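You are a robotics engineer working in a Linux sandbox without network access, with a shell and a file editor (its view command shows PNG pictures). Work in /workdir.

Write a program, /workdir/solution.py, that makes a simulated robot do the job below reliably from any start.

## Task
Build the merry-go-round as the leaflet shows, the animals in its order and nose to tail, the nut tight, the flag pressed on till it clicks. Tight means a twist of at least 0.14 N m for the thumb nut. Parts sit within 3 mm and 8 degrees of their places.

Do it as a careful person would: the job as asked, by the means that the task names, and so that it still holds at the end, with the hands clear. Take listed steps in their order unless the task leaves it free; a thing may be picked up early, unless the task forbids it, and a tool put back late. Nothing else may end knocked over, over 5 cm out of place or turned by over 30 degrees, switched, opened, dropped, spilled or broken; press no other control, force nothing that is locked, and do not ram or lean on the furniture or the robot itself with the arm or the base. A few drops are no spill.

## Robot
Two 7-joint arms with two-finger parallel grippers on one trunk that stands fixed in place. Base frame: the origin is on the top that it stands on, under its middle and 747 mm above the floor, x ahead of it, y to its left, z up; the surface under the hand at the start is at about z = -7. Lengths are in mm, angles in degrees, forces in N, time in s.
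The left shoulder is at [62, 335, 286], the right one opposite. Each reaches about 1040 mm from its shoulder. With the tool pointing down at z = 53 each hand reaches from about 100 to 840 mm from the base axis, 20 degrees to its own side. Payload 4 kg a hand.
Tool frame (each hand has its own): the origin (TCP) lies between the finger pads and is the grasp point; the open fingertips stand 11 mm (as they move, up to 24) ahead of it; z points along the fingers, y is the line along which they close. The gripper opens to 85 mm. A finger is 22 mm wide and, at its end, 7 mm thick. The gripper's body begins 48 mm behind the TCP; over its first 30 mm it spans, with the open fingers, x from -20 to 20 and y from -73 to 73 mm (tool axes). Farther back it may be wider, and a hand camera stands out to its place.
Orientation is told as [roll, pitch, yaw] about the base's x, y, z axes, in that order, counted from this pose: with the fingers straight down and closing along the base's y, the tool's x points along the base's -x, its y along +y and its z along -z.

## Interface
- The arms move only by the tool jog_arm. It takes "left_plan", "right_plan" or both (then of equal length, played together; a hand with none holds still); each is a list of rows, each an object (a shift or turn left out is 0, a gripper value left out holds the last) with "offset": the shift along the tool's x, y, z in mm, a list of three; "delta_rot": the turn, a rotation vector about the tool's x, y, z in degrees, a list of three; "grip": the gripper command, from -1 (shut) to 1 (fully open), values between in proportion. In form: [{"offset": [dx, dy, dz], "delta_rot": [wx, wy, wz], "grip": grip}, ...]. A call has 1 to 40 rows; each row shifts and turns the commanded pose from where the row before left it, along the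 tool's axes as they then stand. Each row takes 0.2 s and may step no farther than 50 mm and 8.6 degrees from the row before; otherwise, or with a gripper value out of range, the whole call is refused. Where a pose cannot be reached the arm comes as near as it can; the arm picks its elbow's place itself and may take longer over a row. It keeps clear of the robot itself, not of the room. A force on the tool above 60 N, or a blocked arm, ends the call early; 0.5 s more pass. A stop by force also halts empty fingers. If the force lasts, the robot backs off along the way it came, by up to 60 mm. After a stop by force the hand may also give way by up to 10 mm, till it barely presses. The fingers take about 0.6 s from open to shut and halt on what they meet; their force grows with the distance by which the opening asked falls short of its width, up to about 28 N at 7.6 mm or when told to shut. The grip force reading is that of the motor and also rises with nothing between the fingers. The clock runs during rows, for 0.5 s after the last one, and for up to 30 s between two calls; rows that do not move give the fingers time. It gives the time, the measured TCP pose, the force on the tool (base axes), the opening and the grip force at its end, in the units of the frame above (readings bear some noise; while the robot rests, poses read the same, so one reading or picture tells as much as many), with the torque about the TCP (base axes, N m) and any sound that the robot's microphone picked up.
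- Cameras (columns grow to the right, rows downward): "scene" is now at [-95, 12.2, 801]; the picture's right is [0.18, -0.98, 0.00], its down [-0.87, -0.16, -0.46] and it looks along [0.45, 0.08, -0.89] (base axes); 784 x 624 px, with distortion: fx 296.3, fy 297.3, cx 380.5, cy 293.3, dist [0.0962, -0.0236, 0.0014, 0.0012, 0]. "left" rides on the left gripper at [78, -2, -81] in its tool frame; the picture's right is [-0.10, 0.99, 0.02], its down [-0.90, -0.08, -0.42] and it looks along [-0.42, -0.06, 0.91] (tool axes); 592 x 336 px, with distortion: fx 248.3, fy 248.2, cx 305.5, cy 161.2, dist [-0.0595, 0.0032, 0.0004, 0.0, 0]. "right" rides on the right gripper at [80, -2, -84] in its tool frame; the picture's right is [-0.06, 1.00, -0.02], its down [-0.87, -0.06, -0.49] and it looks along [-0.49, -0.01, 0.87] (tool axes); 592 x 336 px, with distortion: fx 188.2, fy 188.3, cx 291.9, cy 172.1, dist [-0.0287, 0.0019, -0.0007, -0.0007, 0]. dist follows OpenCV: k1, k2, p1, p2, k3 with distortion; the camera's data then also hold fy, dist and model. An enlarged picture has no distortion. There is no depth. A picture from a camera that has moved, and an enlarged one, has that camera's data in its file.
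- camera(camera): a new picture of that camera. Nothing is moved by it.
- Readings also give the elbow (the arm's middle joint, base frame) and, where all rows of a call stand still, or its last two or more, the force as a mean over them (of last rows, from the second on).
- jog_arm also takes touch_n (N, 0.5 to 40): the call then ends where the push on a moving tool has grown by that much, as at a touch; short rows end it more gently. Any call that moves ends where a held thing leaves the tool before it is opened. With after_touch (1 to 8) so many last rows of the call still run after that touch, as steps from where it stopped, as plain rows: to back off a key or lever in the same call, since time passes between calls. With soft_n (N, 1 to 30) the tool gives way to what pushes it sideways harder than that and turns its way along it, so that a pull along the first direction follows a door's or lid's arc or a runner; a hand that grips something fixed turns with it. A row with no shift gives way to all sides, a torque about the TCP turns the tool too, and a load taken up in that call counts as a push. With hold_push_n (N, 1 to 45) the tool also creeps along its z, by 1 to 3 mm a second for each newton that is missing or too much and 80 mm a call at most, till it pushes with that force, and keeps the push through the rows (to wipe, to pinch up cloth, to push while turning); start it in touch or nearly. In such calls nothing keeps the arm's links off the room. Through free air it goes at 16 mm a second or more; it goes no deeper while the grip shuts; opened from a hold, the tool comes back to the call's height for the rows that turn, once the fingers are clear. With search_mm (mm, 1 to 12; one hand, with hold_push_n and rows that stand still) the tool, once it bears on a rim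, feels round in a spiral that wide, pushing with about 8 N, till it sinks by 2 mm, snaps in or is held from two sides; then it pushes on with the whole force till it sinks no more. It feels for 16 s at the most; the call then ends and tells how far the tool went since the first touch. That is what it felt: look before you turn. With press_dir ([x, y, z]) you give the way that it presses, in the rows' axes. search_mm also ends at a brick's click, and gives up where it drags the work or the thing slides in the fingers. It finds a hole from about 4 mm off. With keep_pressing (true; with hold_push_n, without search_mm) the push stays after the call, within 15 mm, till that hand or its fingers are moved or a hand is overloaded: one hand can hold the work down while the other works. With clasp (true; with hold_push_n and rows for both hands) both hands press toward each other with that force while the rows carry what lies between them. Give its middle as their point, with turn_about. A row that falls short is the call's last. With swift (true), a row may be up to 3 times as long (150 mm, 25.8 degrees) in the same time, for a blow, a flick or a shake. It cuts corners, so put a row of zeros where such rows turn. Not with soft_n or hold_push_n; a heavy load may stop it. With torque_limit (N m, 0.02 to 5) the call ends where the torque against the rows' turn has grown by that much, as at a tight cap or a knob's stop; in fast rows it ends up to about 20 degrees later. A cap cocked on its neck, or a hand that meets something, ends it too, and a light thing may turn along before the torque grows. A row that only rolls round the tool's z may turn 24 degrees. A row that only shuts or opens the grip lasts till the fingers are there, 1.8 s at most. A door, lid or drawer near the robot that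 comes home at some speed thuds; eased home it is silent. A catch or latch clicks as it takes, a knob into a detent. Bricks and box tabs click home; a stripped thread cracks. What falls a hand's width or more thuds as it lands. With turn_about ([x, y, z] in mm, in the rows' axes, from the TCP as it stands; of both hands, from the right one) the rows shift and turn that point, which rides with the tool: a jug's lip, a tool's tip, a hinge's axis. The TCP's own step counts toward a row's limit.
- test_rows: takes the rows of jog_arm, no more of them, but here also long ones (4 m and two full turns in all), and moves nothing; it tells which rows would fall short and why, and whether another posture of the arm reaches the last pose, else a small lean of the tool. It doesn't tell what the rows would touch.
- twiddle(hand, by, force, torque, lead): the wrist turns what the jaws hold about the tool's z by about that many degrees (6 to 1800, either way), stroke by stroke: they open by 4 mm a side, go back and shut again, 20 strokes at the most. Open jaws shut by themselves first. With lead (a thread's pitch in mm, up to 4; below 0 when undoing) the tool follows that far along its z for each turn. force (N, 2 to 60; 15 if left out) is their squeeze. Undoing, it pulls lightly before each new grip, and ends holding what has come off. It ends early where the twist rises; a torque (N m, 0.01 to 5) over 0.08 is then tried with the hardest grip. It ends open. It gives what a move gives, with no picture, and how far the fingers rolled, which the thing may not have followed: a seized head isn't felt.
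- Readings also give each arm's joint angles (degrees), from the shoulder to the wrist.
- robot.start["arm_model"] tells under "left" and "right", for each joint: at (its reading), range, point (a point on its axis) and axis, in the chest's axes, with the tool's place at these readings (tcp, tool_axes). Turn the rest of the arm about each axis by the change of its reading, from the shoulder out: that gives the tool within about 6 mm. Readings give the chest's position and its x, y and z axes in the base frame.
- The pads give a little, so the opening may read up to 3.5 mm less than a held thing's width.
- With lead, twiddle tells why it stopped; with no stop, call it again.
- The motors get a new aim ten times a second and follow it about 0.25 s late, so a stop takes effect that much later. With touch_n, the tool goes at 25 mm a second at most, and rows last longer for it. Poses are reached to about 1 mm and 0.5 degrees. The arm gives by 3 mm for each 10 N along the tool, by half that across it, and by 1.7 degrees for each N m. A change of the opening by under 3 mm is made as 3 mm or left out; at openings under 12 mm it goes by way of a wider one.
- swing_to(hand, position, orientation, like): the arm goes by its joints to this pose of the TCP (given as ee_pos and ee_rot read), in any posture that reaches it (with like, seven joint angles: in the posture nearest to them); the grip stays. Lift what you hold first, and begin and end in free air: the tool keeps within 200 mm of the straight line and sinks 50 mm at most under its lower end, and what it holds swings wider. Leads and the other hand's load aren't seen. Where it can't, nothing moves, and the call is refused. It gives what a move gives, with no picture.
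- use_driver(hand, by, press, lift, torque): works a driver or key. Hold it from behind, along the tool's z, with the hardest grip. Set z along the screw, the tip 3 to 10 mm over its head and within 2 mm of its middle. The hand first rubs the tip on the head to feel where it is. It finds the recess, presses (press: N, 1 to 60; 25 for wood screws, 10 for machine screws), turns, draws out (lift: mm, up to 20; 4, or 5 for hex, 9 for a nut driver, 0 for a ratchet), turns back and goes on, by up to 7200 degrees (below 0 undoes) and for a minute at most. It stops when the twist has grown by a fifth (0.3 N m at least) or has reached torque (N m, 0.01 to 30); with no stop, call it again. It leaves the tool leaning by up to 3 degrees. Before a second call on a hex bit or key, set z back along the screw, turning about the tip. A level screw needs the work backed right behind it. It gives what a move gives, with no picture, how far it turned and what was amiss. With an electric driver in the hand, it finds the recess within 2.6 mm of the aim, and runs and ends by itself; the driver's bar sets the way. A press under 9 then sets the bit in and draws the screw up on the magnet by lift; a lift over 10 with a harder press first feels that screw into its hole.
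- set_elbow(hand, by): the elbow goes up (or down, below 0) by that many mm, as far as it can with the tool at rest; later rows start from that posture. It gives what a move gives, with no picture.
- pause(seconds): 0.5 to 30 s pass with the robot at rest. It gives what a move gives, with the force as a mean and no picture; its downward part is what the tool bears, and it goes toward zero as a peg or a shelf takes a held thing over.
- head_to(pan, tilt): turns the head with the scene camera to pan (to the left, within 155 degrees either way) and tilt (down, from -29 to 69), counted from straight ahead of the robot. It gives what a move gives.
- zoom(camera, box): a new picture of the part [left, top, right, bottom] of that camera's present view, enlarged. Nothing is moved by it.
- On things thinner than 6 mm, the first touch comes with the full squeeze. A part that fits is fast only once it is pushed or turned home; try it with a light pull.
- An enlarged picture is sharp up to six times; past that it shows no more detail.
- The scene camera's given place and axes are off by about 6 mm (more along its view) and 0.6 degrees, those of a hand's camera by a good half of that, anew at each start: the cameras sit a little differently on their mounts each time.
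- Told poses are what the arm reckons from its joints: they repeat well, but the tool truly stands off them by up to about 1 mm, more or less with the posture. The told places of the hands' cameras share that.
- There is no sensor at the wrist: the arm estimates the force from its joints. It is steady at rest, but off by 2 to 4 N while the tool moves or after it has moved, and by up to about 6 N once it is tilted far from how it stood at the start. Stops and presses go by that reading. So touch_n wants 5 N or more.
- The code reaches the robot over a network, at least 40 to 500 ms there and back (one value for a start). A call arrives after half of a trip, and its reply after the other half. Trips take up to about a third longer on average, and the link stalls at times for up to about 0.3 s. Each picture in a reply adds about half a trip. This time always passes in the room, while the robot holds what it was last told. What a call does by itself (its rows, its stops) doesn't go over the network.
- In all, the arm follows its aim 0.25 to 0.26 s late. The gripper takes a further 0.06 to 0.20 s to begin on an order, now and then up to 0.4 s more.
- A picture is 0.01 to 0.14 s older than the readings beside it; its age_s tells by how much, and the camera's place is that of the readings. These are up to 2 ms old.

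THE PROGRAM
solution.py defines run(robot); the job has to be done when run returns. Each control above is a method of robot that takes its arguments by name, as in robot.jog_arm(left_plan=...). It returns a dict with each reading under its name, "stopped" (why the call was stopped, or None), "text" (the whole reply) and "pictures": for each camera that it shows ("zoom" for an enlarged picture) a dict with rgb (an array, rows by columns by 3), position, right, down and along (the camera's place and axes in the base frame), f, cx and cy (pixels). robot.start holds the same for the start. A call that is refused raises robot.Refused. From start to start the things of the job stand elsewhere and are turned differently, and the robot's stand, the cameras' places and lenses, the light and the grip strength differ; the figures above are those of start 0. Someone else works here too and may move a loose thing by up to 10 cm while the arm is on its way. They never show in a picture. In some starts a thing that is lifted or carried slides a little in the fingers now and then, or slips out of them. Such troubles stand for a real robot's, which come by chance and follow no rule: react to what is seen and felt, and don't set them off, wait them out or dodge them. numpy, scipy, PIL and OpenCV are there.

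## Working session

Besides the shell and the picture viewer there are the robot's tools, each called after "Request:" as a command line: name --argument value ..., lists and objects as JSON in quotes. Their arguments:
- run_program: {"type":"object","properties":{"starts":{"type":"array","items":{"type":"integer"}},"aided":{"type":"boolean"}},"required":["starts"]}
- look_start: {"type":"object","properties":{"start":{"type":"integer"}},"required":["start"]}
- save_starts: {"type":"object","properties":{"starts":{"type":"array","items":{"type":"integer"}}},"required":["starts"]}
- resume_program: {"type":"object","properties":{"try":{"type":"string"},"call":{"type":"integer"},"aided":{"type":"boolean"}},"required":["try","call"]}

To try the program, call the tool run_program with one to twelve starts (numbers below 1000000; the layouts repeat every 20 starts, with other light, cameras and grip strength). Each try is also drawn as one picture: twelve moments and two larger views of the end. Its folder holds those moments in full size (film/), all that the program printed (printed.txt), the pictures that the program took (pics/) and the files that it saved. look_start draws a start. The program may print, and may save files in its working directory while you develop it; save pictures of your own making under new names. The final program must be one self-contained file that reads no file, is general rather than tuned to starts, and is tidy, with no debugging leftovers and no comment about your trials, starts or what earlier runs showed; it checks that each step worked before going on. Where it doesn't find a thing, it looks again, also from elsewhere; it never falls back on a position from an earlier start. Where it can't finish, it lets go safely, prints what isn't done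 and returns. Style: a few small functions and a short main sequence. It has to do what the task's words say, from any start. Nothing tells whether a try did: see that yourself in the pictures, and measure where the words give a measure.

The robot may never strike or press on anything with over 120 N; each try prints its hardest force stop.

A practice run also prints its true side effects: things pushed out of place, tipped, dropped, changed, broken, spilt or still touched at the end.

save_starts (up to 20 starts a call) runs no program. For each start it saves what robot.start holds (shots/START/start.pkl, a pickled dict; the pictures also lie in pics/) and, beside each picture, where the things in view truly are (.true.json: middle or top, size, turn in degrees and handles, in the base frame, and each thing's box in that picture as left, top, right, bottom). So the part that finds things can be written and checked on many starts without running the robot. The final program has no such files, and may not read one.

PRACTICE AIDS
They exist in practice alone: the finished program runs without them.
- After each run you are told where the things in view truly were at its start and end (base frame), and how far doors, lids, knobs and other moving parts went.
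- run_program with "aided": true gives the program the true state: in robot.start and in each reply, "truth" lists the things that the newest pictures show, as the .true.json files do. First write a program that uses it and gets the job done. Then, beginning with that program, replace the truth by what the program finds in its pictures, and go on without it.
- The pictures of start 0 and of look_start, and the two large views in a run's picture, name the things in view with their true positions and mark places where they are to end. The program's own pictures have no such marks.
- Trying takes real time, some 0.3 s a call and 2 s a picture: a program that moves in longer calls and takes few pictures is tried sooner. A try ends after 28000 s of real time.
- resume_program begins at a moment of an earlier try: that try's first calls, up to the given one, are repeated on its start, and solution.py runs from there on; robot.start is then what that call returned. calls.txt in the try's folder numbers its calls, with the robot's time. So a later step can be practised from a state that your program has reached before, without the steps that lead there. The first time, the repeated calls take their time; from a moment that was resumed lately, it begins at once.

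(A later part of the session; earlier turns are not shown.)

View /workdir/v/all0.png

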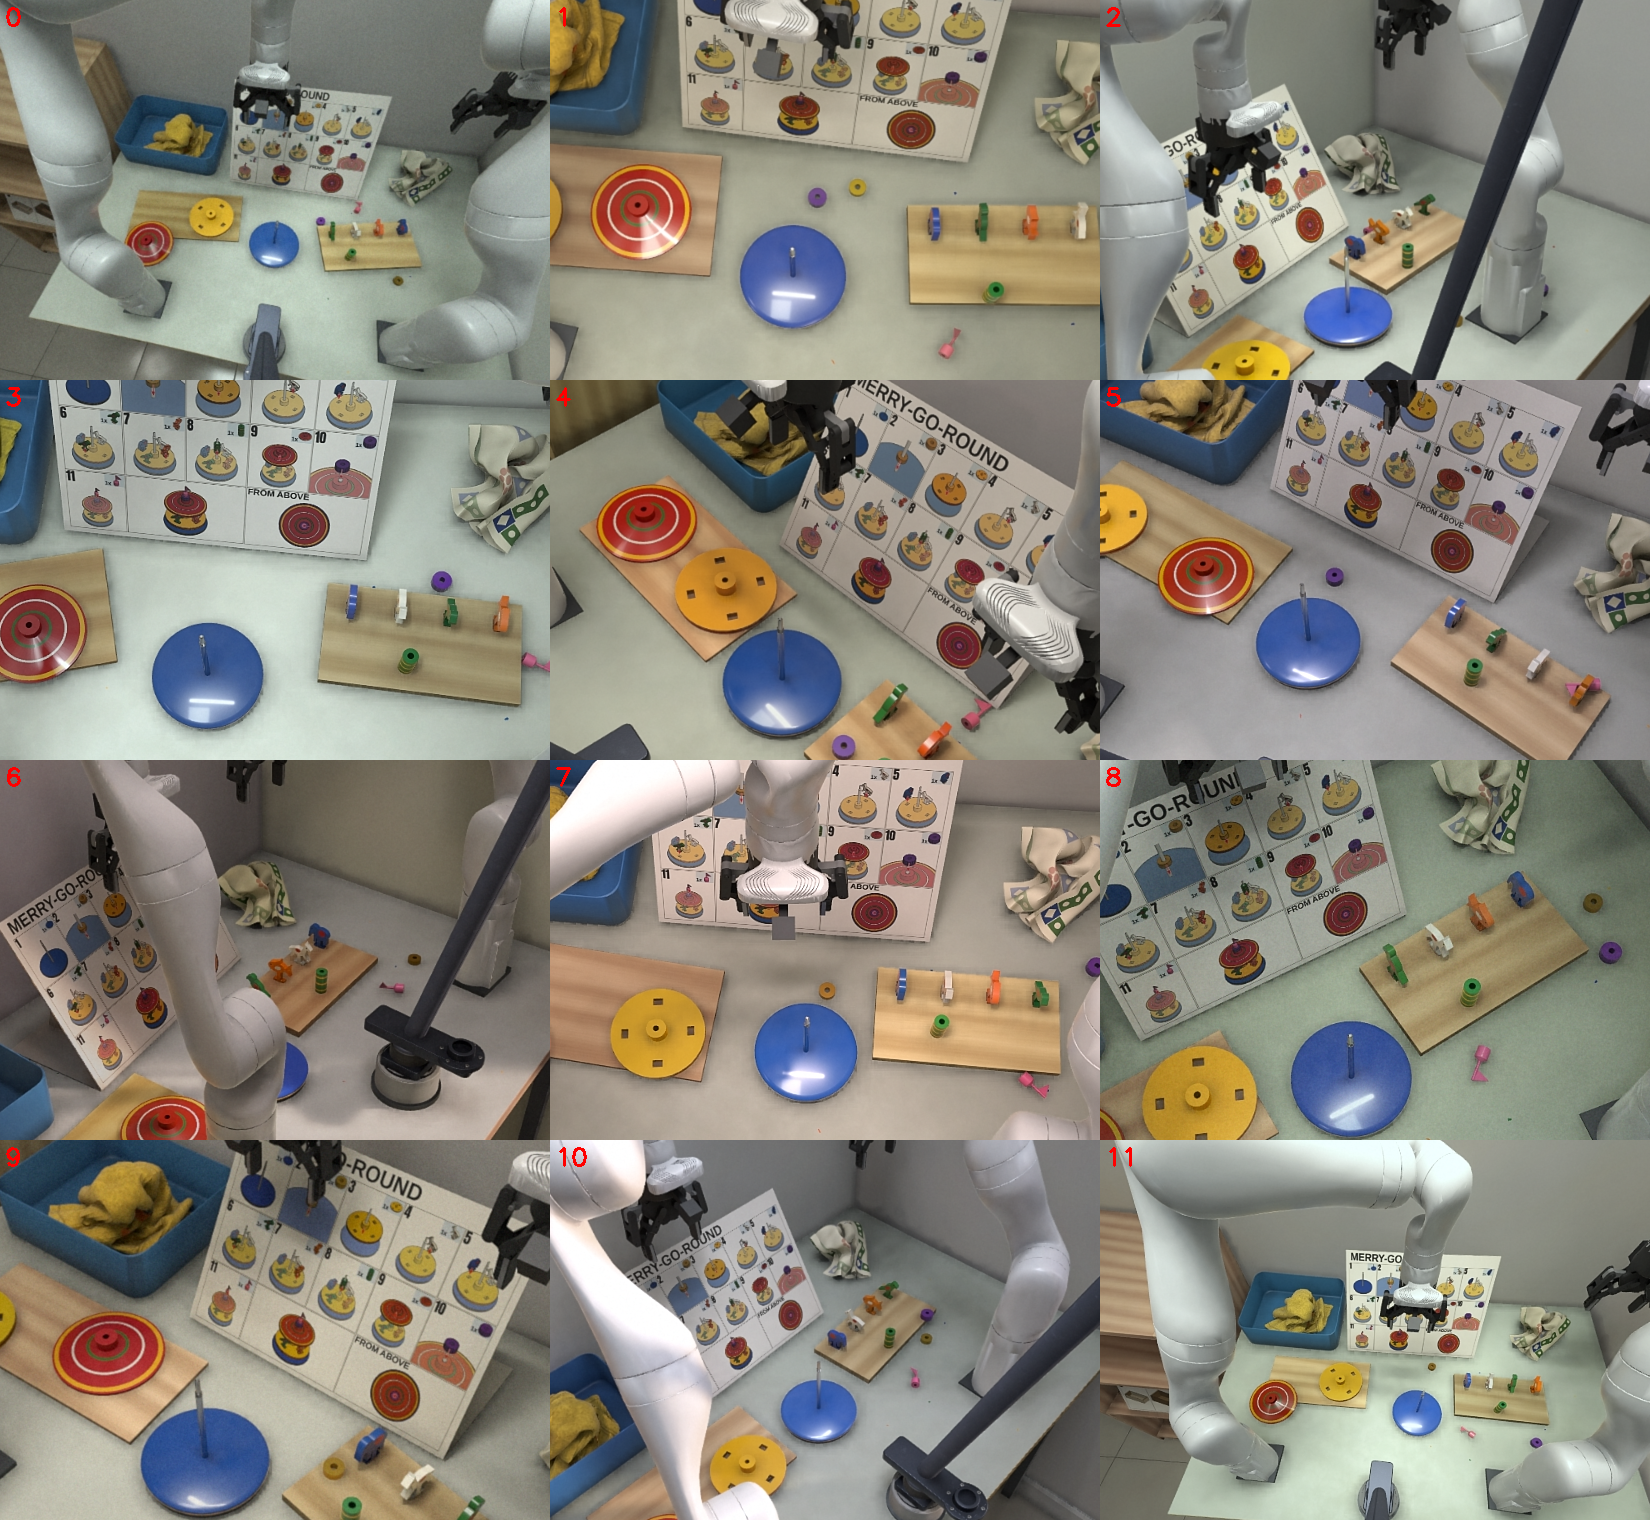

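View /workdir/v/all1.png

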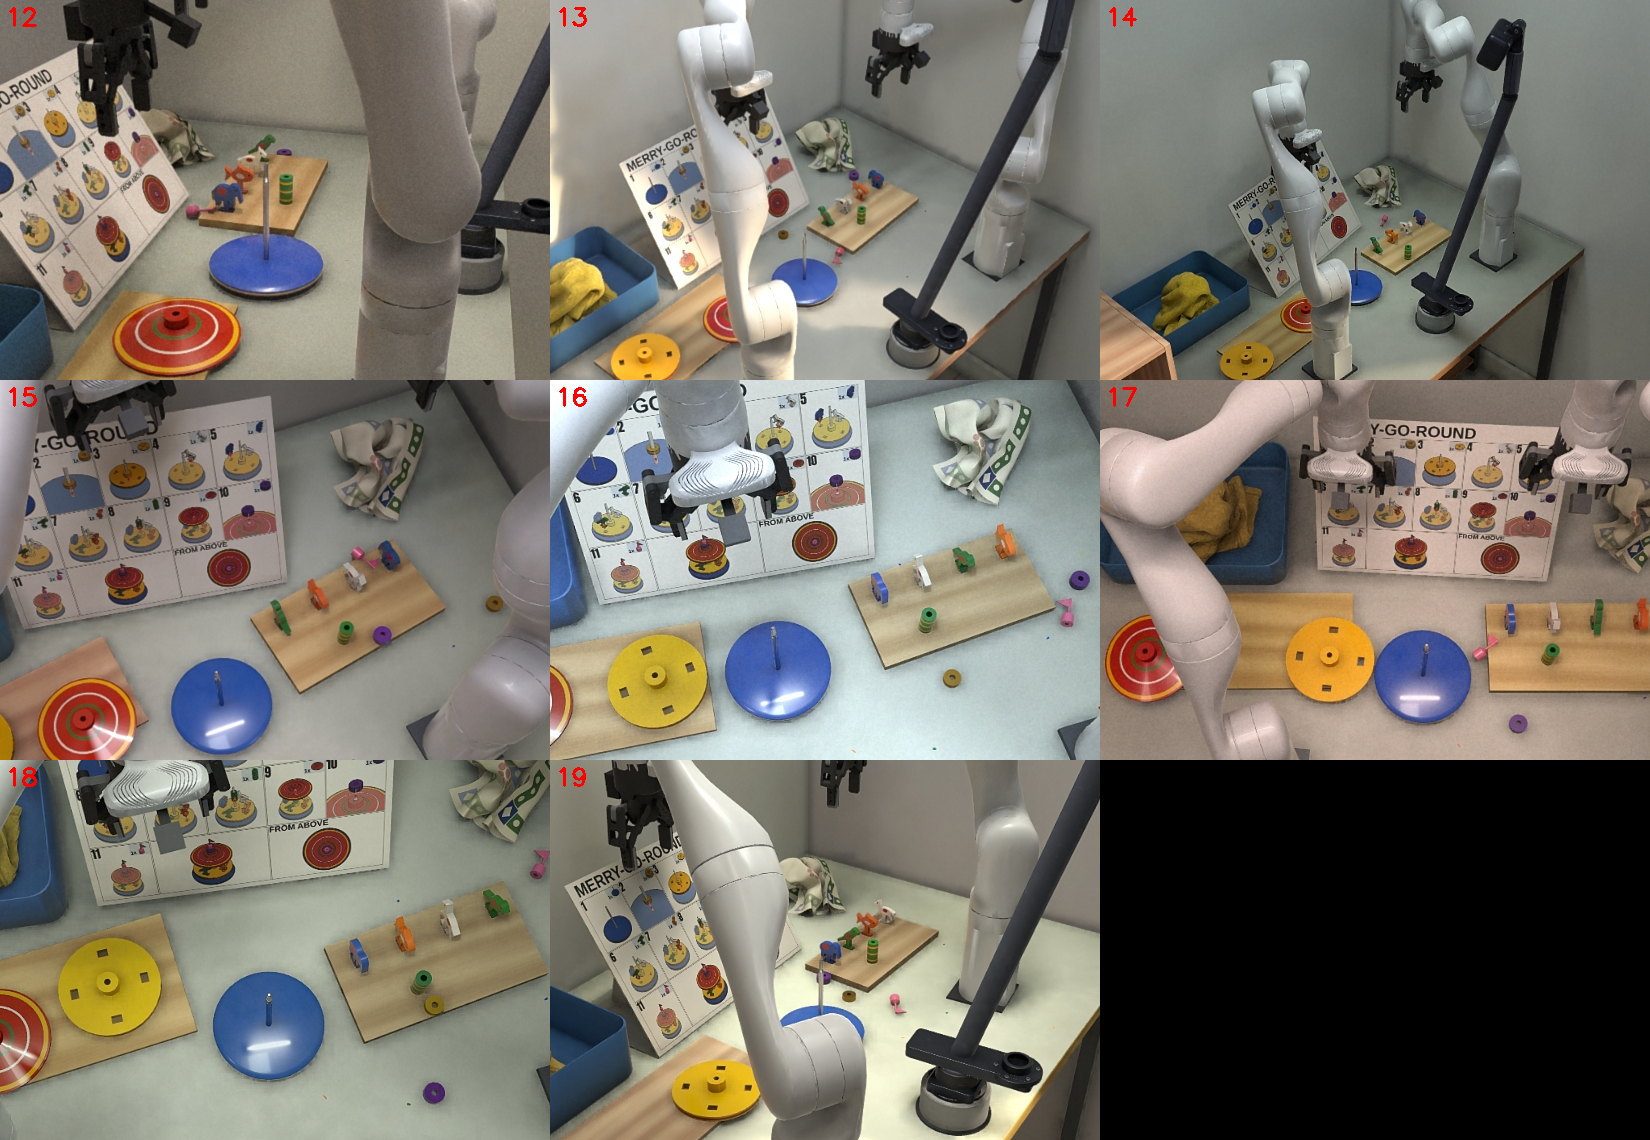

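```bash
cd /workdir; cat > tr.py <<'E'
import json,pickle,sys,glob
def truth(i):
    T={}
    for c in ('scene','left','right'):
        for t in json.load(open(f'shots/{i}/pics/000_{c}.true.json'))['things']: T[t['name']]=t
    return T
if __name__=='__main__':
    A={i:truth(i) for i in range(20)}
    names=[]
    for i in A:
        for n in A[i]:
            if n not in names: names.append(n)
    for n in names:
        print(n)
        for i in A:
            if n in A[i]:
                t=A[i][n]; print('  ',i,[int(x) for x in t['centre']],[int(x) for x in t.get('size',[])],t.get('yaw'),t.get('tilt'),t.get('foot_top_z'))
    for i in range(20):
        d=pickle.load(open(f'shots/{i}/start.pkl','rb'))
        print(i,d['left_ee_pos'],d['left_ee_rot'],d['right_ee_pos'],d['right_ee_rot'],d['head pan, tilt'],d['pictures']['scene']['position'],[d['pictures'][c]['f'] for c in ('scene','left','right')])
E
python3 tr.py | sed 's/, /,/g; s/\.0//g'
```

```text
merry-go-round base
   0 [280,15,70] [150,150,154] -97 0 [-7,147]
   1 [249,9,72] [148,148,153] -79 0 [-4,149]
   2 [263,-149,74] [150,150,155] -85 0 [-3,152]
   3 [239,60,66] [144,144,149] -92 0 [-8,141]
   4 [284,5,85] [167,167,172] -92 0 [-1,171]
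   5 [285,83,73] [151,151,155] -81 0 [-5,150]
   6 [195,124,68] [149,149,154] -95 0 [-9,145]
   7 [270,-86,75] [150,150,155] -106 0 [-2,153]
   8 [267,-17,82] [162,162,167] -83 0 [-2,165]
   9 [258,95,75] [161,161,166] -97 0 [-8,158]
   10 [266,-11,77] [157,157,162] -76 0 [-4,158]
   11 [257,-89,66] [147,147,152] -99 0 [-9,142]
   12 [280,71,81] [167,167,173] -86 0 [-5,167]
   13 [286,43,75] [146,146,150] -83 0 [0,150]
   14 [244,65,67] [148,148,153] -58 0 [-10,143]
   15 [263,-51,73] [150,150,155] -99 0 [-5,150]
   16 [311,65,69] [151,151,156] -103 0 [-10,147]
   17 [259,101,86] [169,169,174] -84 0 [-1,173]
   18 [270,47,69] [152,152,156] -91 0 [-9,148]
   19 [258,-72,72] [146,146,151] -89 0 [-3,147]
round deck
   0 [336,220,14] [138,138,27] -119 0 [0,27]
   1 [253,415,17] [137,137,27] 91 0 [4,31]
   2 [291,57,18] [139,139,27] -149 0 [5,32]
   3 [305,442,13] [133,133,26] 15 0 [0,26]
   4 [306,183,21] [154,154,30] -23 0 [6,36]
   5 [343,481,16] [139,139,27] -55 0 [3,30]
   6 [195,480,12] [138,138,27] 85 0 [-1,26]
   7 [301,130,20] [138,138,27] 2 0 [6,33]
   8 [311,179,21] [149,149,29] 75 0 [6,35]
   9 [227,518,15] [148,148,29] 46 0 [0,29]
   10 [261,181,18] [145,145,28] -75 0 [4,32]
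   11 [335,155,11] [136,136,26] 132 0 [-2,24]
   12 [349,458,17] [154,154,30] 91 0 [2,32]
   13 [324,430,22] [134,134,26] 152 0 [9,35]
   14 [225,473,12] [137,137,27] -134 0 [-2,25]
   15 [365,308,17] [139,139,27] -62 0 [4,31]
   16 [344,232,12] [140,140,27] 96 0 [-2,25]
   17 [274,265,22] [156,156,30] 180 0 [7,37]
   18 [382,241,13] [140,140,27] -92 0 [0,27]
   19 [325,136,18] [135,135,26] 116 0 [5,31]
cone roof
   0 [217,384,14] [146,146,31] 86 5 [-8,36]
   1 [294,241,19] [144,144,30] -74 0 [4,35]
   2 [258,238,20] [146,146,31] 25 0 [5,35]
   3 [300,289,15] [140,140,30] 61 0 [0,30]
   4 [275,370,23] [163,163,34] 40 0 [6,41]
   5 [323,279,18] [147,147,31] 138 0 [3,33]
   6 [219,315,14] [145,145,31] 155 0 [-1,29]
   7 [283,360,22] [146,146,31] -35 0 [6,37]
   8 [298,363,23] [158,158,33] -161 0 [6,39]
   9 [317,320,17] [156,156,33] -144 0 [0,33]
   10 [233,393,20] [153,153,32] 57 0 [4,36]
   11 [245,347,13] [143,143,30] 57 6 [-12,38]
   12 [341,264,20] [163,163,34] 111 0 [2,37]
   13 [299,223,23] [142,142,30] -130 0 [9,38]
   14 [256,244,14] [144,144,30] -146 0 [-2,29]
   15 [325,138,19] [146,146,31] 141 0 [4,34]
   16 [362,424,14] [147,147,31] -126 0 [-2,29]
   17 [252,580,22] [165,165,35] -180 4 [-2,47]
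   18 [350,405,15] [148,148,31] -13 0 [0,31]
   19 [342,349,20] [142,142,30] 179 0 [5,35]
wooden horse
   0 [354,-213,27] [49,10,59] -166 0 [-3,57]
   1 [405,-361,30] [48,9,59] 12 0 [1,60]
   2 [364,-415,31] [49,10,60] 178 0 [1,61]
   3 [322,-193,25] [47,9,57] 172 0 [-3,54]
   4 [390,-270,37] [55,11,66] -173 0 [4,71]
   5 [379,-227,30] [49,10,60] 167 0 [0,60]
   6 [323,-145,25] [49,10,59] -176 0 [-4,55]
   7 [359,-295,33] [49,10,60] 174 0 [3,62]
   8 [404,-201,36] [53,10,64] -168 0 [3,68]
   9 [375,-137,29] [53,10,64] 171 0 [-2,61]
   10 [375,-233,32] [51,10,62] 8 0 [1,63]
   11 [372,-300,24] [48,9,58] -2 0 [-5,54]
   12 [392,-224,33] [55,11,66] -175 0 [0,67]
   13 [406,-189,34] [48,9,58] -172 0 [5,62]
   14 [323,-223,24] [48,9,59] -178 0 [-5,54]
   15 [353,-324,30] [49,10,60] -175 0 [0,60]
   16 [387,-178,25] [49,10,60] 4 0 [-5,55]
   17 [377,-119,38] [55,11,67] -175 0 [4,72]
   18 [338,-231,26] [50,10,60] 3 0 [-4,56]
   19 [320,-473,30] [48,9,58] -5 0 [2,59]
wooden elephant
   0 [388,-343,24] [45,10,54] 14 0 [-3,51]
   1 [359,-167,27] [45,9,53] -168 0 [1,54]
   2 [365,-280,28] [45,10,54] 180 0 [1,55]
   3 [329,-129,22] [43,9,52] 172 0 [-3,48]
   4 [401,-344,34] [50,11,60] 7 0 [4,64]
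   5 [405,-95,27] [45,10,54] 171 0 [0,54]
   6 [330,-212,23] [45,10,54] 4 0 [-4,49]
   7 [364,-228,30] [45,10,54] 174 0 [3,57]
   8 [436,-343,32] [49,10,58] 12 0 [3,62]
   9 [385,-66,26] [48,10,58] 171 0 [-2,55]
   10 [363,-163,29] [47,10,56] -170 0 [1,57]
   11 [369,-234,22] [44,9,53] -180 0 [-5,48]
   12 [387,-74,30] [50,11,60] -179 0 [0,60]
   13 [426,-318,31] [44,9,52] 8 0 [5,57]
   14 [327,-289,22] [45,9,53] 2 0 [-5,48]
   15 [361,-391,27] [45,10,54] 5 0 [0,54]
   16 [380,-110,22] [46,10,54] -176 0 [-5,50]
   17 [368,-43,35] [51,11,61] -173 0 [4,65]
   18 [323,-96,23] [46,10,54] -175 0 [-4,50]
   19 [344,-279,28] [44,9,52] 172 0 [1,54]
wooden parrot
   0 [337,-148,26] [48,10,57] 14 0 [-3,55]
   1 [374,-232,29] [47,9,56] 17 0 [1,57]
   2 [362,-483,30] [48,10,57] 178 0 [1,59]
   3 [314,-257,24] [46,9,55] 170 0 [-3,51]
   4 [371,-121,36] [53,11,64] 7 0 [4,68]
   5 [394,-161,28] [48,10,57] 168 0 [0,57]
   6 [314,-12,24] [48,10,57] 4 0 [-4,53]
   7 [347,-429,31] [48,10,57] 174 0 [3,60]
   8 [388,-130,34] [52,10,62] 12 0 [3,65]
   9 [363,-208,28] [51,10,61] -9 0 [-2,59]
   10 [395,-372,31] [50,10,60] -175 0 [1,61]
   11 [371,-366,23] [47,9,56] 0 0 [-5,51]
   12 [396,-299,32] [54,11,64] 175 0 [0,64]
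   13 [397,-124,32] [47,9,56] 9 0 [5,60]
   14 [318,-90,23] [47,9,56] 2 0 [-5,52]
   15 [341,-189,29] [48,10,57] 5 0 [0,57]
   16 [391,-245,24] [48,10,58] -176 0 [-5,53]
   17 [384,-194,37] [54,11,64] 5 0 [4,69]
   18 [344,-299,25] [49,10,58] -175 0 [-4,54]
   19 [338,-344,29] [47,9,56] 172 0 [1,57]
wooden fish
   0 [370,-278,26] [47,10,57] -166 0 [-3,54]
   1 [390,-296,29] [46,9,56] 12 0 [1,57]
   2 [365,-348,30] [47,10,57] 178 0 [1,58]
   3 [305,-321,24] [45,9,54] 172 0 [-3,51]
   4 [381,-196,36] [52,11,63] -173 0 [4,67]
   5 [363,-293,28] [47,10,57] -13 0 [0,57]
   6 [319,-78,24] [47,10,56] 7 0 [-4,52]
   7 [353,-362,31] [47,10,57] 174 0 [3,59]
   8 [419,-272,34] [51,10,61] -168 0 [3,65]
   9 [354,-280,28] [50,10,61] 171 0 [-2,58]
   10 [385,-302,31] [49,10,59] 8 0 [1,60]
   11 [373,-432,23] [46,9,56] 177 0 [-5,51]
   12 [392,-149,32] [53,11,63] -179 0 [0,63]
   13 [416,-253,32] [46,9,55] -172 0 [5,60]
   14 [321,-157,23] [46,9,56] 4 0 [-5,51]
   15 [347,-256,28] [47,10,57] -175 0 [0,57]
   16 [396,-313,24] [48,10,57] -176 0 [-5,53]
   17 [393,-270,36] [53,11,64] -175 0 [4,68]
   18 [331,-164,25] [48,10,57] -175 0 [-4,53]
   19 [329,-409,29] [46,9,55] 172 0 [2,57]
brass collar
   0 [233,-339,-3] [25,25,10] 114 0 [-7,2]
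   1 [399,-52,1] [25,25,9] -87 0 [-4,6]
   2 [121,-263,1] [25,25,10] 1 0 [-3,6]
   3 [70,-138,-3] [24,24,9] 116 0 [-8,1]
   4 [218,-226,4] [28,28,11] 136 0 [-1,10]
   5 [121,-249,0] [25,25,10] -108 0 [-5,4]
   6 [169,-299,-4] [25,25,10] -74 0 [-9,1]
   7 [368,-120,3] [25,25,10] -15 0 [-2,8]
   8 [393,-446,3] [27,27,10] 106 0 [-2,9]
   9 [341,-43,12] [27,27,10] 57 0 [7,17]
   10 [243,-333,1] [26,26,10] 113 0 [-4,6]
   11 [427,-131,-5] [25,25,9] -15 0 [-9,0]
   12 [419,-119,15] [28,28,11] 6 0 [10,20]
   13 [443,-30,5] [24,24,9] -101 0 [0,9]
   15 [225,-507,0] [25,25,10] 1 0 [-5,5]
   16 [228,-170,-5] [25,25,10] -101 0 [-10,0]
   17 [191,-349,4] [28,28,11] 81 0 [-1,10]
   18 [232,-176,10] [25,25,10] -71 0 [5,14]
   19 [267,-200,2] [24,24,9] 5 0 [-3,6]
wooden column
   0 [274,-202,27] [21,21,42] 136 0 [6,48]
   1 [281,-262,30] [21,21,42] 58 0 [9,51]
   2 [275,-324,31] [21,21,42] 100 0 [10,53]
   3 [247,-197,25] [20,20,41] -86 0 [5,45]
   4 [303,-190,37] [24,24,47] 160 0 [14,61]
   5 [327,-152,30] [21,21,42] 123 0 [8,51]
   6 [243,-102,25] [21,21,42] 91 0 [4,46]
   7 [299,-280,33] [21,21,42] 125 0 [11,54]
   8 [314,-210,36] [23,23,46] 160 0 [13,58]
   9 [289,-102,29] [23,23,45] -59 0 [7,52]
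   10 [286,-251,32] [22,22,44] 99 0 [10,54]
   11 [290,-324,24] [21,21,41] 177 0 [4,45]
   12 [304,-134,33] [24,24,47] -131 0 [10,57]
   13 [350,-193,34] [21,21,41] -179 0 [13,54]
   14 [232,-136,24] [21,21,42] -117 0 [4,45]
   15 [276,-266,30] [21,21,42] -162 0 [9,51]
   16 [312,-159,25] [21,21,43] -40 0 [4,47]
   17 [310,-115,38] [24,24,48] 125 0 [14,62]
   18 [264,-165,26] [21,21,43] -76 0 [5,47]
   19 [276,-319,30] [21,21,41] -8 0 [10,51]
thumb nut
   0 [384,-117,-1] [27,27,12] 167 0 [-7,5]
   1 [371,1,2] [27,27,12] 116 0 [-4,8]
   2 [57,-428,3] [27,27,13] 122 0 [-3,9]
   3 [370,-256,-2] [26,26,12] -9 0 [-8,4]
   4 [289,-128,21] [30,30,14] -133 0 [14,28]
   5 [407,103,1] [27,27,13] -89 0 [-5,7]
   6 [312,59,-3] [27,27,12] 11 0 [-9,3]
   7 [401,-525,4] [27,27,12] -57 0 [-2,10]
   8 [310,-431,5] [29,29,13] 108 0 [-2,12]
   9 [224,-317,-1] [29,29,13] -175 0 [-8,6]
   10 [283,-382,17] [28,28,13] -27 0 [10,23]
   11 [205,-424,-3] [26,26,12] 99 0 [-9,3]
   12 [366,-358,2] [30,30,14] -174 0 [-5,9]
   13 [500,-315,6] [26,26,12] 0 0 [0,12]
   15 [252,-318,15] [27,27,13] -76 0 [9,21]
   16 [319,-409,-3] [27,27,13] -15 0 [-10,3]
   17 [191,-69,6] [30,30,14] 163 0 [-1,13]
   18 [121,-139,-3] [27,27,13] 12 0 [-9,4]
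   19 [334,-231,3] [26,26,12] -23 0 [-3,9]
wooden flag
   0 [459,-226,-1] [29,17,44] 67 96 [-14,12]
   1 [208,-221,8] [28,17,44] 57 96 [-10,27]
   2 [413,-383,3] [29,17,44] -3 96 [-10,16]
   3 [254,-373,-2] [28,17,42] -26 96 [-14,11]
   4 [473,-186,6] [32,19,49] 94 96 [-8,20]
   5 [378,-295,15] [29,17,44] -156 95 [2,28]
   6 [152,-192,3] [29,17,44] 104 95 [-15,22]
   7 [220,-416,4] [29,17,44] -45 96 [-8,17]
   8 [221,-190,5] [31,19,48] -133 95 [-11,20]
   9 [203,-238,-1] [31,19,47] 103 96 [-14,13]
   10 [188,-222,8] [30,18,46] 29 97 [-12,28]
   11 [212,-235,0] [28,17,43] 138 95 [-16,16]
   12 [431,-67,9] [32,19,49] -99 74 [-10,29]
   13 [298,-74,6] [28,17,43] -155 96 [-6,19]
   14 [416,-222,1] [28,17,44] -163 96 [-17,19]
   15 [381,-365,15] [29,17,44] -69 96 [2,28]
   16 [279,-367,-3] [29,17,45] 58 96 [-16,10]
   17 [325,-5,14] [32,19,50] 34 72 [-7,35]
   18 [396,-391,-2] [29,17,45] 44 96 [-15,11]
   19 [177,-212,3] [28,17,43] -151 95 [-11,16]
printed napkin
   0 [594,-407,25] [] None None None
   1 [612,-362,29] [] None None None
   2 [572,-541,29] [] None None None
   3 [519,-368,25] [] None None None
   4 [607,-384,32] [] None None None
   5 [599,-316,28] [] None None None
   6 [529,-267,24] [] None None None
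   7 [549,-488,31] [] None None None
   8 [621,-376,31] [] None None None
   9 [578,-311,25] [] None None None
   10 [589,-418,29] [] None None None
   11 [592,-475,23] [] None None None
   12 [606,-329,27] [] None None None
   13 [628,-344,33] [] None None None
   14 [552,-340,23] [] None None None
   15 [530,-474,28] [] None None None
   16 [588,-359,23] [] None None None
   18 [540,-394,24] [] None None None
   19 [524,-525,30] [] None None None
leaflet
   0 [581,-15,125] [420,193,265] -91 0 [-7,258]
   1 [549,18,129] [420,193,265] -85 0 [-4,261]
   2 [539,-147,129] [420,193,265] -87 0 [-3,262]
   3 [525,41,125] [420,193,265] -97 0 [-8,257]
   4 [557,23,131] [420,193,265] -80 0 [-1,264]
   5 [592,61,127] [420,193,265] -97 0 [-5,260]
   6 [492,124,124] [420,193,265] -81 0 [-9,256]
   7 [563,-80,131] [420,193,265] -95 0 [-2,263]
   8 [546,35,131] [420,193,265] -83 0 [-2,264]
   9 [539,74,125] [420,193,265] -89 0 [-8,258]
   10 [554,-13,129] [420,193,265] -87 0 [-4,262]
   11 [565,-53,123] [420,193,265] -88 0 [-9,256]
   12 [574,78,127] [420,193,265] -89 0 [-5,260]
   13 [569,60,133] [420,193,265] -85 0 [0,265]
   14 [506,65,123] [420,193,265] -78 0 [-10,256]
   15 [552,-58,128] [420,193,265] -105 0 [-5,260]
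   16 [565,70,123] [420,193,265] -96 0 [-10,256]
   17 [552,102,132] [420,193,265] -88 0 [-1,264]
   18 [572,10,124] [420,193,265] -98 0 [-9,256]
   19 [536,-113,129] [420,193,265] -95 0 [-3,262]
plywood rack
   0 [325,-255,-1] [269,144,13] -76 0 [-7,6]
   1 [345,-272,3] [266,142,13] -78 0 [-4,9]
   2 [326,-380,3] [270,145,13] -92 0 [-3,10]
   3 [281,-220,-2] [258,138,13] -98 0 [-8,5]
   4 [343,-238,6] [300,160,15] -83 0 [-1,14]
   5 [348,-186,2] [270,145,14] -103 0 [-5,8]
   6 [283,-114,-2] [268,143,13] -86 0 [-9,4]
   7 [318,-325,5] [269,144,13] -96 0 [-2,11]
   8 [371,-245,5] [291,156,15] -78 0 [-2,13]
   9 [329,-166,0] [288,154,14] -99 0 [-8,7]
   10 [340,-273,3] [281,151,14] -82 0 [-4,10]
   11 [334,-333,-3] [264,141,13] -90 0 [-9,4]
   12 [350,-187,2] [300,161,15] -89 0 [-5,10]
   13 [374,-226,6] [261,140,13] -82 0 [0,13]
   14 [284,-191,-3] [266,142,13] -88 0 [-10,4]
   15 [312,-293,2] [270,145,13] -85 0 [-5,9]
   16 [350,-214,-3] [272,145,14] -86 0 [-10,4]
   17 [338,-160,7] [303,162,15] -85 0 [-1,14]
   18 [296,-201,-2] [272,146,14] -85 0 [-9,5]
   19 [296,-371,3] [262,140,13] -98 0 [-3,10]
plywood board
   0 [334,300,-4] [341,165,8] -84 0 [-7,0]
   1 [288,307,0] [344,181,8] -81 0 [-4,4]
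   2 [309,130,1] [347,166,8] -83 0 [-3,5]
   4 [287,271,3] [328,178,7] -84 0 [-1,6]
   5 [366,369,-1] [348,168,8] -96 0 [-5,3]
   6 [242,411,-5] [330,182,8] -83 0 [-9,-1]
   7 [348,229,2] [362,177,8] -100 0 [-2,6]
   9 [296,375,-4] [357,168,8] -87 0 [-8,0]
   11 [333,226,-6] [316,163,7] -89 0 [-9,-2]
   12 [361,357,-1] [355,168,8] -86 0 [-5,2]
   13 [333,327,4] [341,170,9] -82 0 [0,9]
   14 [253,335,-6] [316,165,8] -85 0 [-10,-2]
   16 [353,327,-6] [332,170,8] -96 0 [-10,-2]
   17 [302,395,3] [332,181,8] -85 0 [-1,7]
   18 [374,324,-5] [357,181,9] -88 0 [-9,0]
   19 [367,195,1] [334,160,8] -97 0 [-3,5]
yellow t-shirt
   2 [528,266,33] [] None None None
   9 [534,495,28] [] None None None
   10 [547,389,32] [] None None None
   12 [578,478,31] [] None None None
   17 [520,527,35] [] None None None
   18 [625,410,27] [] None None None
   19 [600,280,33] [] None None None
plastic tub
   10 [549,399,40] [298,222,88] -88 0 [-4,84]
   17 [523,536,42] [331,251,86] -85 0 [-1,85]
0 [452.7,78.9,301.7] [-0.1,0,0.1] [526.3,-403.8,271.3] [0,0,0] [10.6,62.7] [-95.   12.2 801. ] [296.3,248.3,188.2]Traceback (most recent call last):
  File "/workdir/tr.py", line 20, in <module>
    print(i,d['left_ee_pos'],d['left_ee_rot'],d['right_ee_pos'],d['right_ee_rot'],d['head pan, tilt'],d['pictures']['scene']['position'],[d['pictures'][c]['f'] for c in ('scene','left','right')])
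                                                                                  ~^^^^^^^^^^^^^^^^^^
KeyError: 'head pan, tilt'
```

Request:
look_start --start 3

```text
time_s: 0.0
left_ee_pos: [542.2, 38.5, 340.5]
left_ee_rot: [0.0, 0.0, 0.0]
left_contact_force: [0.0, 0.0, 0.0]
left_moment: [0.0, 0.0, 0.0]
left_gripper_width: 85.1
left_finger_force: 0.1
left_joint angles: [24.0, 37.6, -17.3, 48.3, 10.5, 95.3, 143.1]
left_elbow: [296.0, 231.0, 620.1]
right_ee_pos: [489.9, -385.4, 241.3]
right_ee_rot: [0.0, 0.0, 0.0]
right_contact_force: [0.0, 0.0, 0.0]
right_moment: [0.0, 0.0, 0.0]
right_gripper_width: 85.1
right_finger_force: 0.1
right_joint angles: [35.6, 31.3, 67.1, 95.4, -29.9, 73.7, -142.7]
right_elbow: [247.0, -207.0, 641.9]
chest position: [-0.2, 0.0, 285.9]
chest axes: [[1.0, -0.0002, 0.0], [0.0002, 1.0, 0.0], [0.0, 0.0, 1.0]]
pictures: runs/002_start3/pics/000_scene.png, runs/002_start3/pics/000_right.png, runs/002_start3/pics/000_left.png
```

View /workdir/runs/002_start3/pics/000_scene.png

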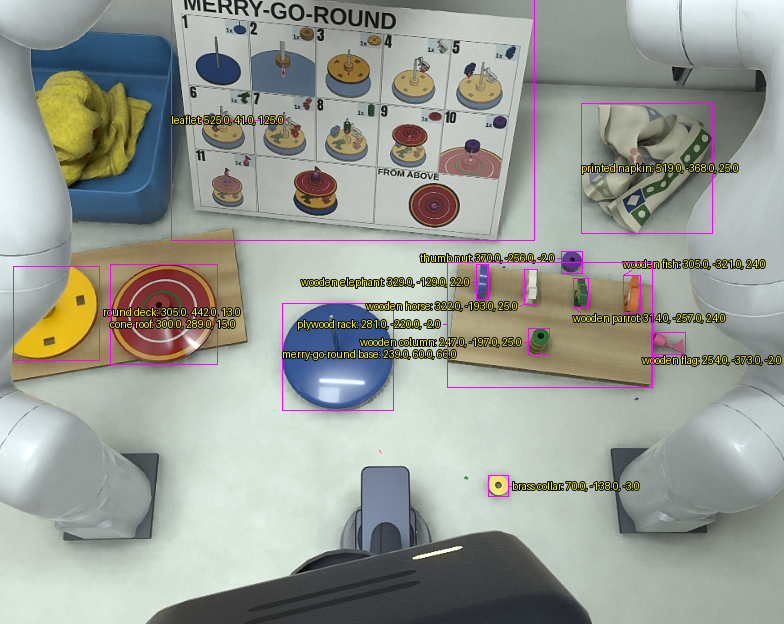

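```bash
cd /workdir; python3 -c "
import cv2, numpy as np
ims=[cv2.imread(f'shots/{i}/pics/000_left.png') for i in (2,4,7,11,16,12)]
cv2.imwrite('v/l.png',np.vstack([np.hstack(ims[j:j+2]) for j in range(0,len(ims),2)]))
"
```

```text
(no output)
```

View /workdir/v/l.png

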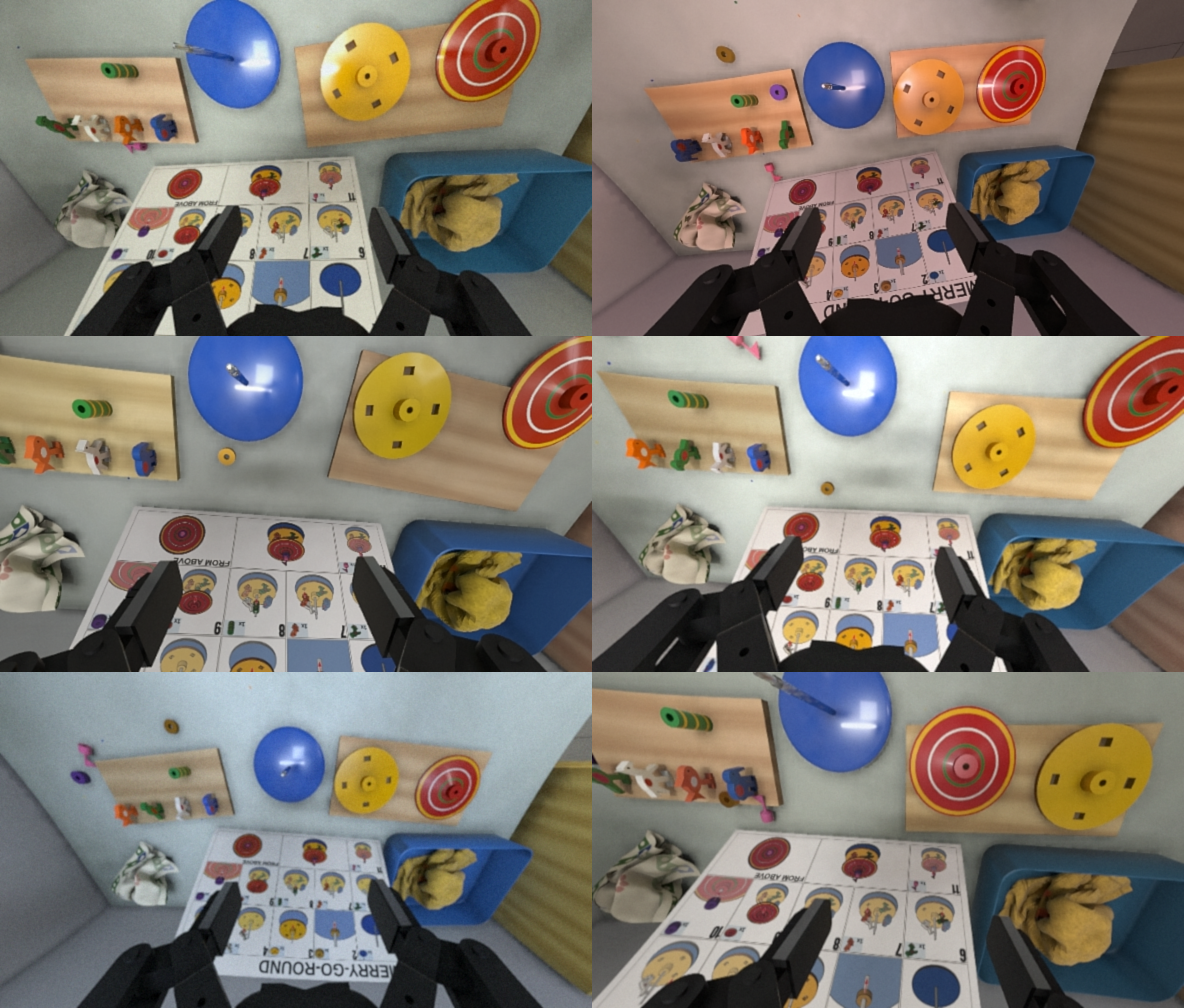

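```bash
cd /workdir; cat > solution.py <<'E'
def run(robot):
    print([t for t in robot.start.get('truth',[])][:2])
    for box in ([165,0,545,250],[175,10,320,100],[315,20,460,110],[375,25,525,115],[180,80,320,155],[310,90,450,175],[370,100,520,185],[185,145,380,230],[370,165,510,240]):
        r=robot.zoom(camera='scene',box=box)
        p=r['pictures']['zoom']
        print(r['text'],{k:(v if k!='rgb' else v.shape) for k,v in p.items()}, r.keys())
    for box in ([460,240,700,380],[100,250,230,380],[0,250,110,380],[270,290,400,420]):
        r=robot.zoom(camera='scene',box=box)
    r=robot.zoom(camera='left',box=[200,0,400,120])
    p=r['pictures']['zoom']
    print(r['text'],{k:(v if k!='rgb' else v.shape) for k,v in p.items()}, r.keys())
    r=robot.zoom(camera='left',box=[0,0,592,336])
    p=r['pictures']['zoom']
    print(r['text'],{k:(v if k!='rgb' else v.shape) for k,v in p.items()}, r.keys())
    r=robot.camera(camera='left')
    print(r['text'],r.keys(),r['pictures'].keys())
    r=robot.jog_arm(left_plan=[{'offset':[0,0,-10]}])
    print(r['text'],r.keys(),r['pictures'].keys())
    r=robot.test_rows(left_plan=[{'offset':[0,0,-10]},{'offset':[-900,0,0]}])
    print(r['text'],r.keys())
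    r=robot.pause(seconds=0.5)
    print(r['text'],r.keys())
E
```

```text
(no output)
```

Request:
run_program --starts '[3]' --aided true

```text
start 3: the program ran to its end; ended at 4 s after 19 calls; force stops 0; side effects: none; picture: runs/003_start3/film.png
truly, at the start (base frame, mm): merry-go-round base middle [239.0, 60.0, 66.0], turned -92.0 degrees; round deck middle [305.0, 442.0, 13.0], turned 15.0 degrees; cone roof middle [300.0, 289.0, 15.0], turned 61.0 degrees; wooden horse middle [322.0, -193.0, 25.0], turned 172.0 degrees; wooden elephant middle [329.0, -129.0, 22.0], turned 172.0 degrees; wooden parrot middle [314.0, -257.0, 24.0], turned 170.0 degrees; wooden fish middle [305.0, -321.0, 24.0], turned 172.0 degrees; brass collar middle [70.0, -138.0, -3.0], turned 116.0 degrees; wooden column middle [247.0, -197.0, 25.0], turned -86.0 degrees; thumb nut middle [370.0, -256.0, -2.0], turned -9.0 degrees; wooden flag middle [254.0, -373.0, -2.0], turned -26.0 degrees; printed napkin middle [519.0, -368.0, 25.0], its own corners [[557.0, -347.0, -1.0], [529.0, -442.0, 6.0], [442.0, -313.0, 36.0], [519.0, -283.0, -8.0]], 18% lying open; leaflet middle [525.0, 41.0, 125.0], turned -97.0 degrees; plywood rack middle [281.0, -220.0, -2.0], turned -98.0 degrees
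truly, at the end (base frame, mm): merry-go-round base middle [239.0, 60.0, 66.0], turned -92.0 degrees; round deck middle [305.0, 442.0, 13.0], turned 15.0 degrees; cone roof middle [300.0, 289.0, 15.0], turned 61.0 degrees; wooden horse middle [322.0, -193.0, 25.0], turned 172.0 degrees; wooden elephant middle [329.0, -129.0, 22.0], turned 172.0 degrees; wooden parrot middle [314.0, -257.0, 24.0], turned 170.0 degrees; wooden fish middle [305.0, -321.0, 24.0], turned 172.0 degrees; brass collar middle [70.0, -138.0, -3.0], turned 116.0 degrees; wooden column middle [247.0, -197.0, 25.0], turned -86.0 degrees; thumb nut middle [370.0, -256.0, -2.0], turned -9.0 degrees; wooden flag middle [254.0, -373.0, -2.0], turned -26.0 degrees; printed napkin middle [519.0, -368.0, 25.0], its own corners [[557.0, -347.0, -1.0], [529.0, -442.0, 6.0], [442.0, -313.0, 36.0], [519.0, -283.0, -8.0]], 18% lying open; leaflet middle [525.0, 41.0, 125.0], turned -97.0 degrees; plywood rack middle [281.0, -220.0, -2.0], turned -98.0 degrees
-0.15]
left_gripper_width: 85.1
left_finger_force: 0.2
left_joint angles: [24.2, 37.8, -17.3, 46.3, 10.6, 97.1, 143.3]
left_elbow: [296.0, 229.9, 620.1]
right_ee_pos: [489.9, -385.4, 241.3]
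right_ee_rot: [0.0, 0.0, 0.0]
right_contact_force: [0.2, 0.1, 0.0]
right_moment: [-0.02, 0.01, 0.01]
right_gripper_width: 85.1
right_finger_force: 0.0
right_joint angles: [35.6, 31.3, 67.1, 95.4, -29.9, 73.7, -142.6]
right_elbow: [247.0, -207.0, 641.9]
left joints allow a turn about the tool's z of: [40.0, -340.0]
chest position: [-0.2, 0.0, 285.9]
chest axes: [[1.0, 0.0, 0.0], [0.0, 1.0, 0.0], [0.0, 0.0, 1.0]] dict_keys(['stopped', 'text', 'time_s', 'left_ee_pos', 'left_ee_rot', 'left_contact_force', 'left_moment', 'left_gripper_width', 'left_finger_force', 'left_joint angles', 'left_elbow', 'right_ee_pos', 'right_ee_rot', 'right_contact_force', 'right_moment', 'right_gripper_width', 'right_finger_force', 'right_joint angles', 'right_elbow', "left joints allow a turn about the tool's z of", 'chest position', 'chest axes', 'truth', 'pictures']) dict_keys([])
left hand would fall short: row 2 (row 2: joint 6 at its end (1 is at the shoulder); short by 828.0 mm and 0.0 degrees; no clear posture reaches the last pose from here) dict_keys(['stopped', 'text', 'left hand would fall short', 'truth', 'pictures'])
time_s: 3.5
left_ee_pos: [542.1, 38.8, 350.2]
left_ee_rot: [0.0, 0.0, 0.0]
left_contact_force: [0.4, 0.5, -0.5]
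left_mean force: [0.44, 0.44, -0.34]
left_moment: [-0.14, 0.02, -0.12]
left_gripper_width: 85.1
left_finger_force: 0.1
left_joint angles: [24.2, 37.8, -17.3, 46.2, 10.6, 97.2, 143.3]
left_elbow: [296.0, 229.9, 620.1]
right_ee_pos: [489.9, -385.4, 241.3]
right_ee_rot: [0.0, 0.0, 0.0]
right_contact_force: [0.3, 0.2, 0.2]
right_mean force: [0.23, 0.09, -0.01]
right_moment: [-0.02, 0.02, 0.02]
right_gripper_width: 85.1
right_finger_force: 0.1
right_joint angles: [35.6, 31.3, 67.1, 95.4, -29.9, 73.6, -142.6]
right_elbow: [247.0, -207.0, 641.9]
chest position: [-0.2, 0.0, 285.9]
chest axes: [[1.0, 0.0, 0.0], [0.0, 1.0, 0.0], [0.0, 0.0, 1.0]] dict_keys(['stopped', 'text', 'time_s', 'left_ee_pos', 'left_ee_rot', 'left_contact_force', 'left_mean force', 'left_moment', 'left_gripper_width', 'left_finger_force', 'left_joint angles', 'left_elbow', 'right_ee_pos', 'right_ee_rot', 'right_contact_force', 'right_mean force', 'right_moment', 'right_gripper_width', 'right_finger_force', 'right_joint angles', 'right_elbow', 'chest position', 'chest axes', 'truth', 'pictures'])
```

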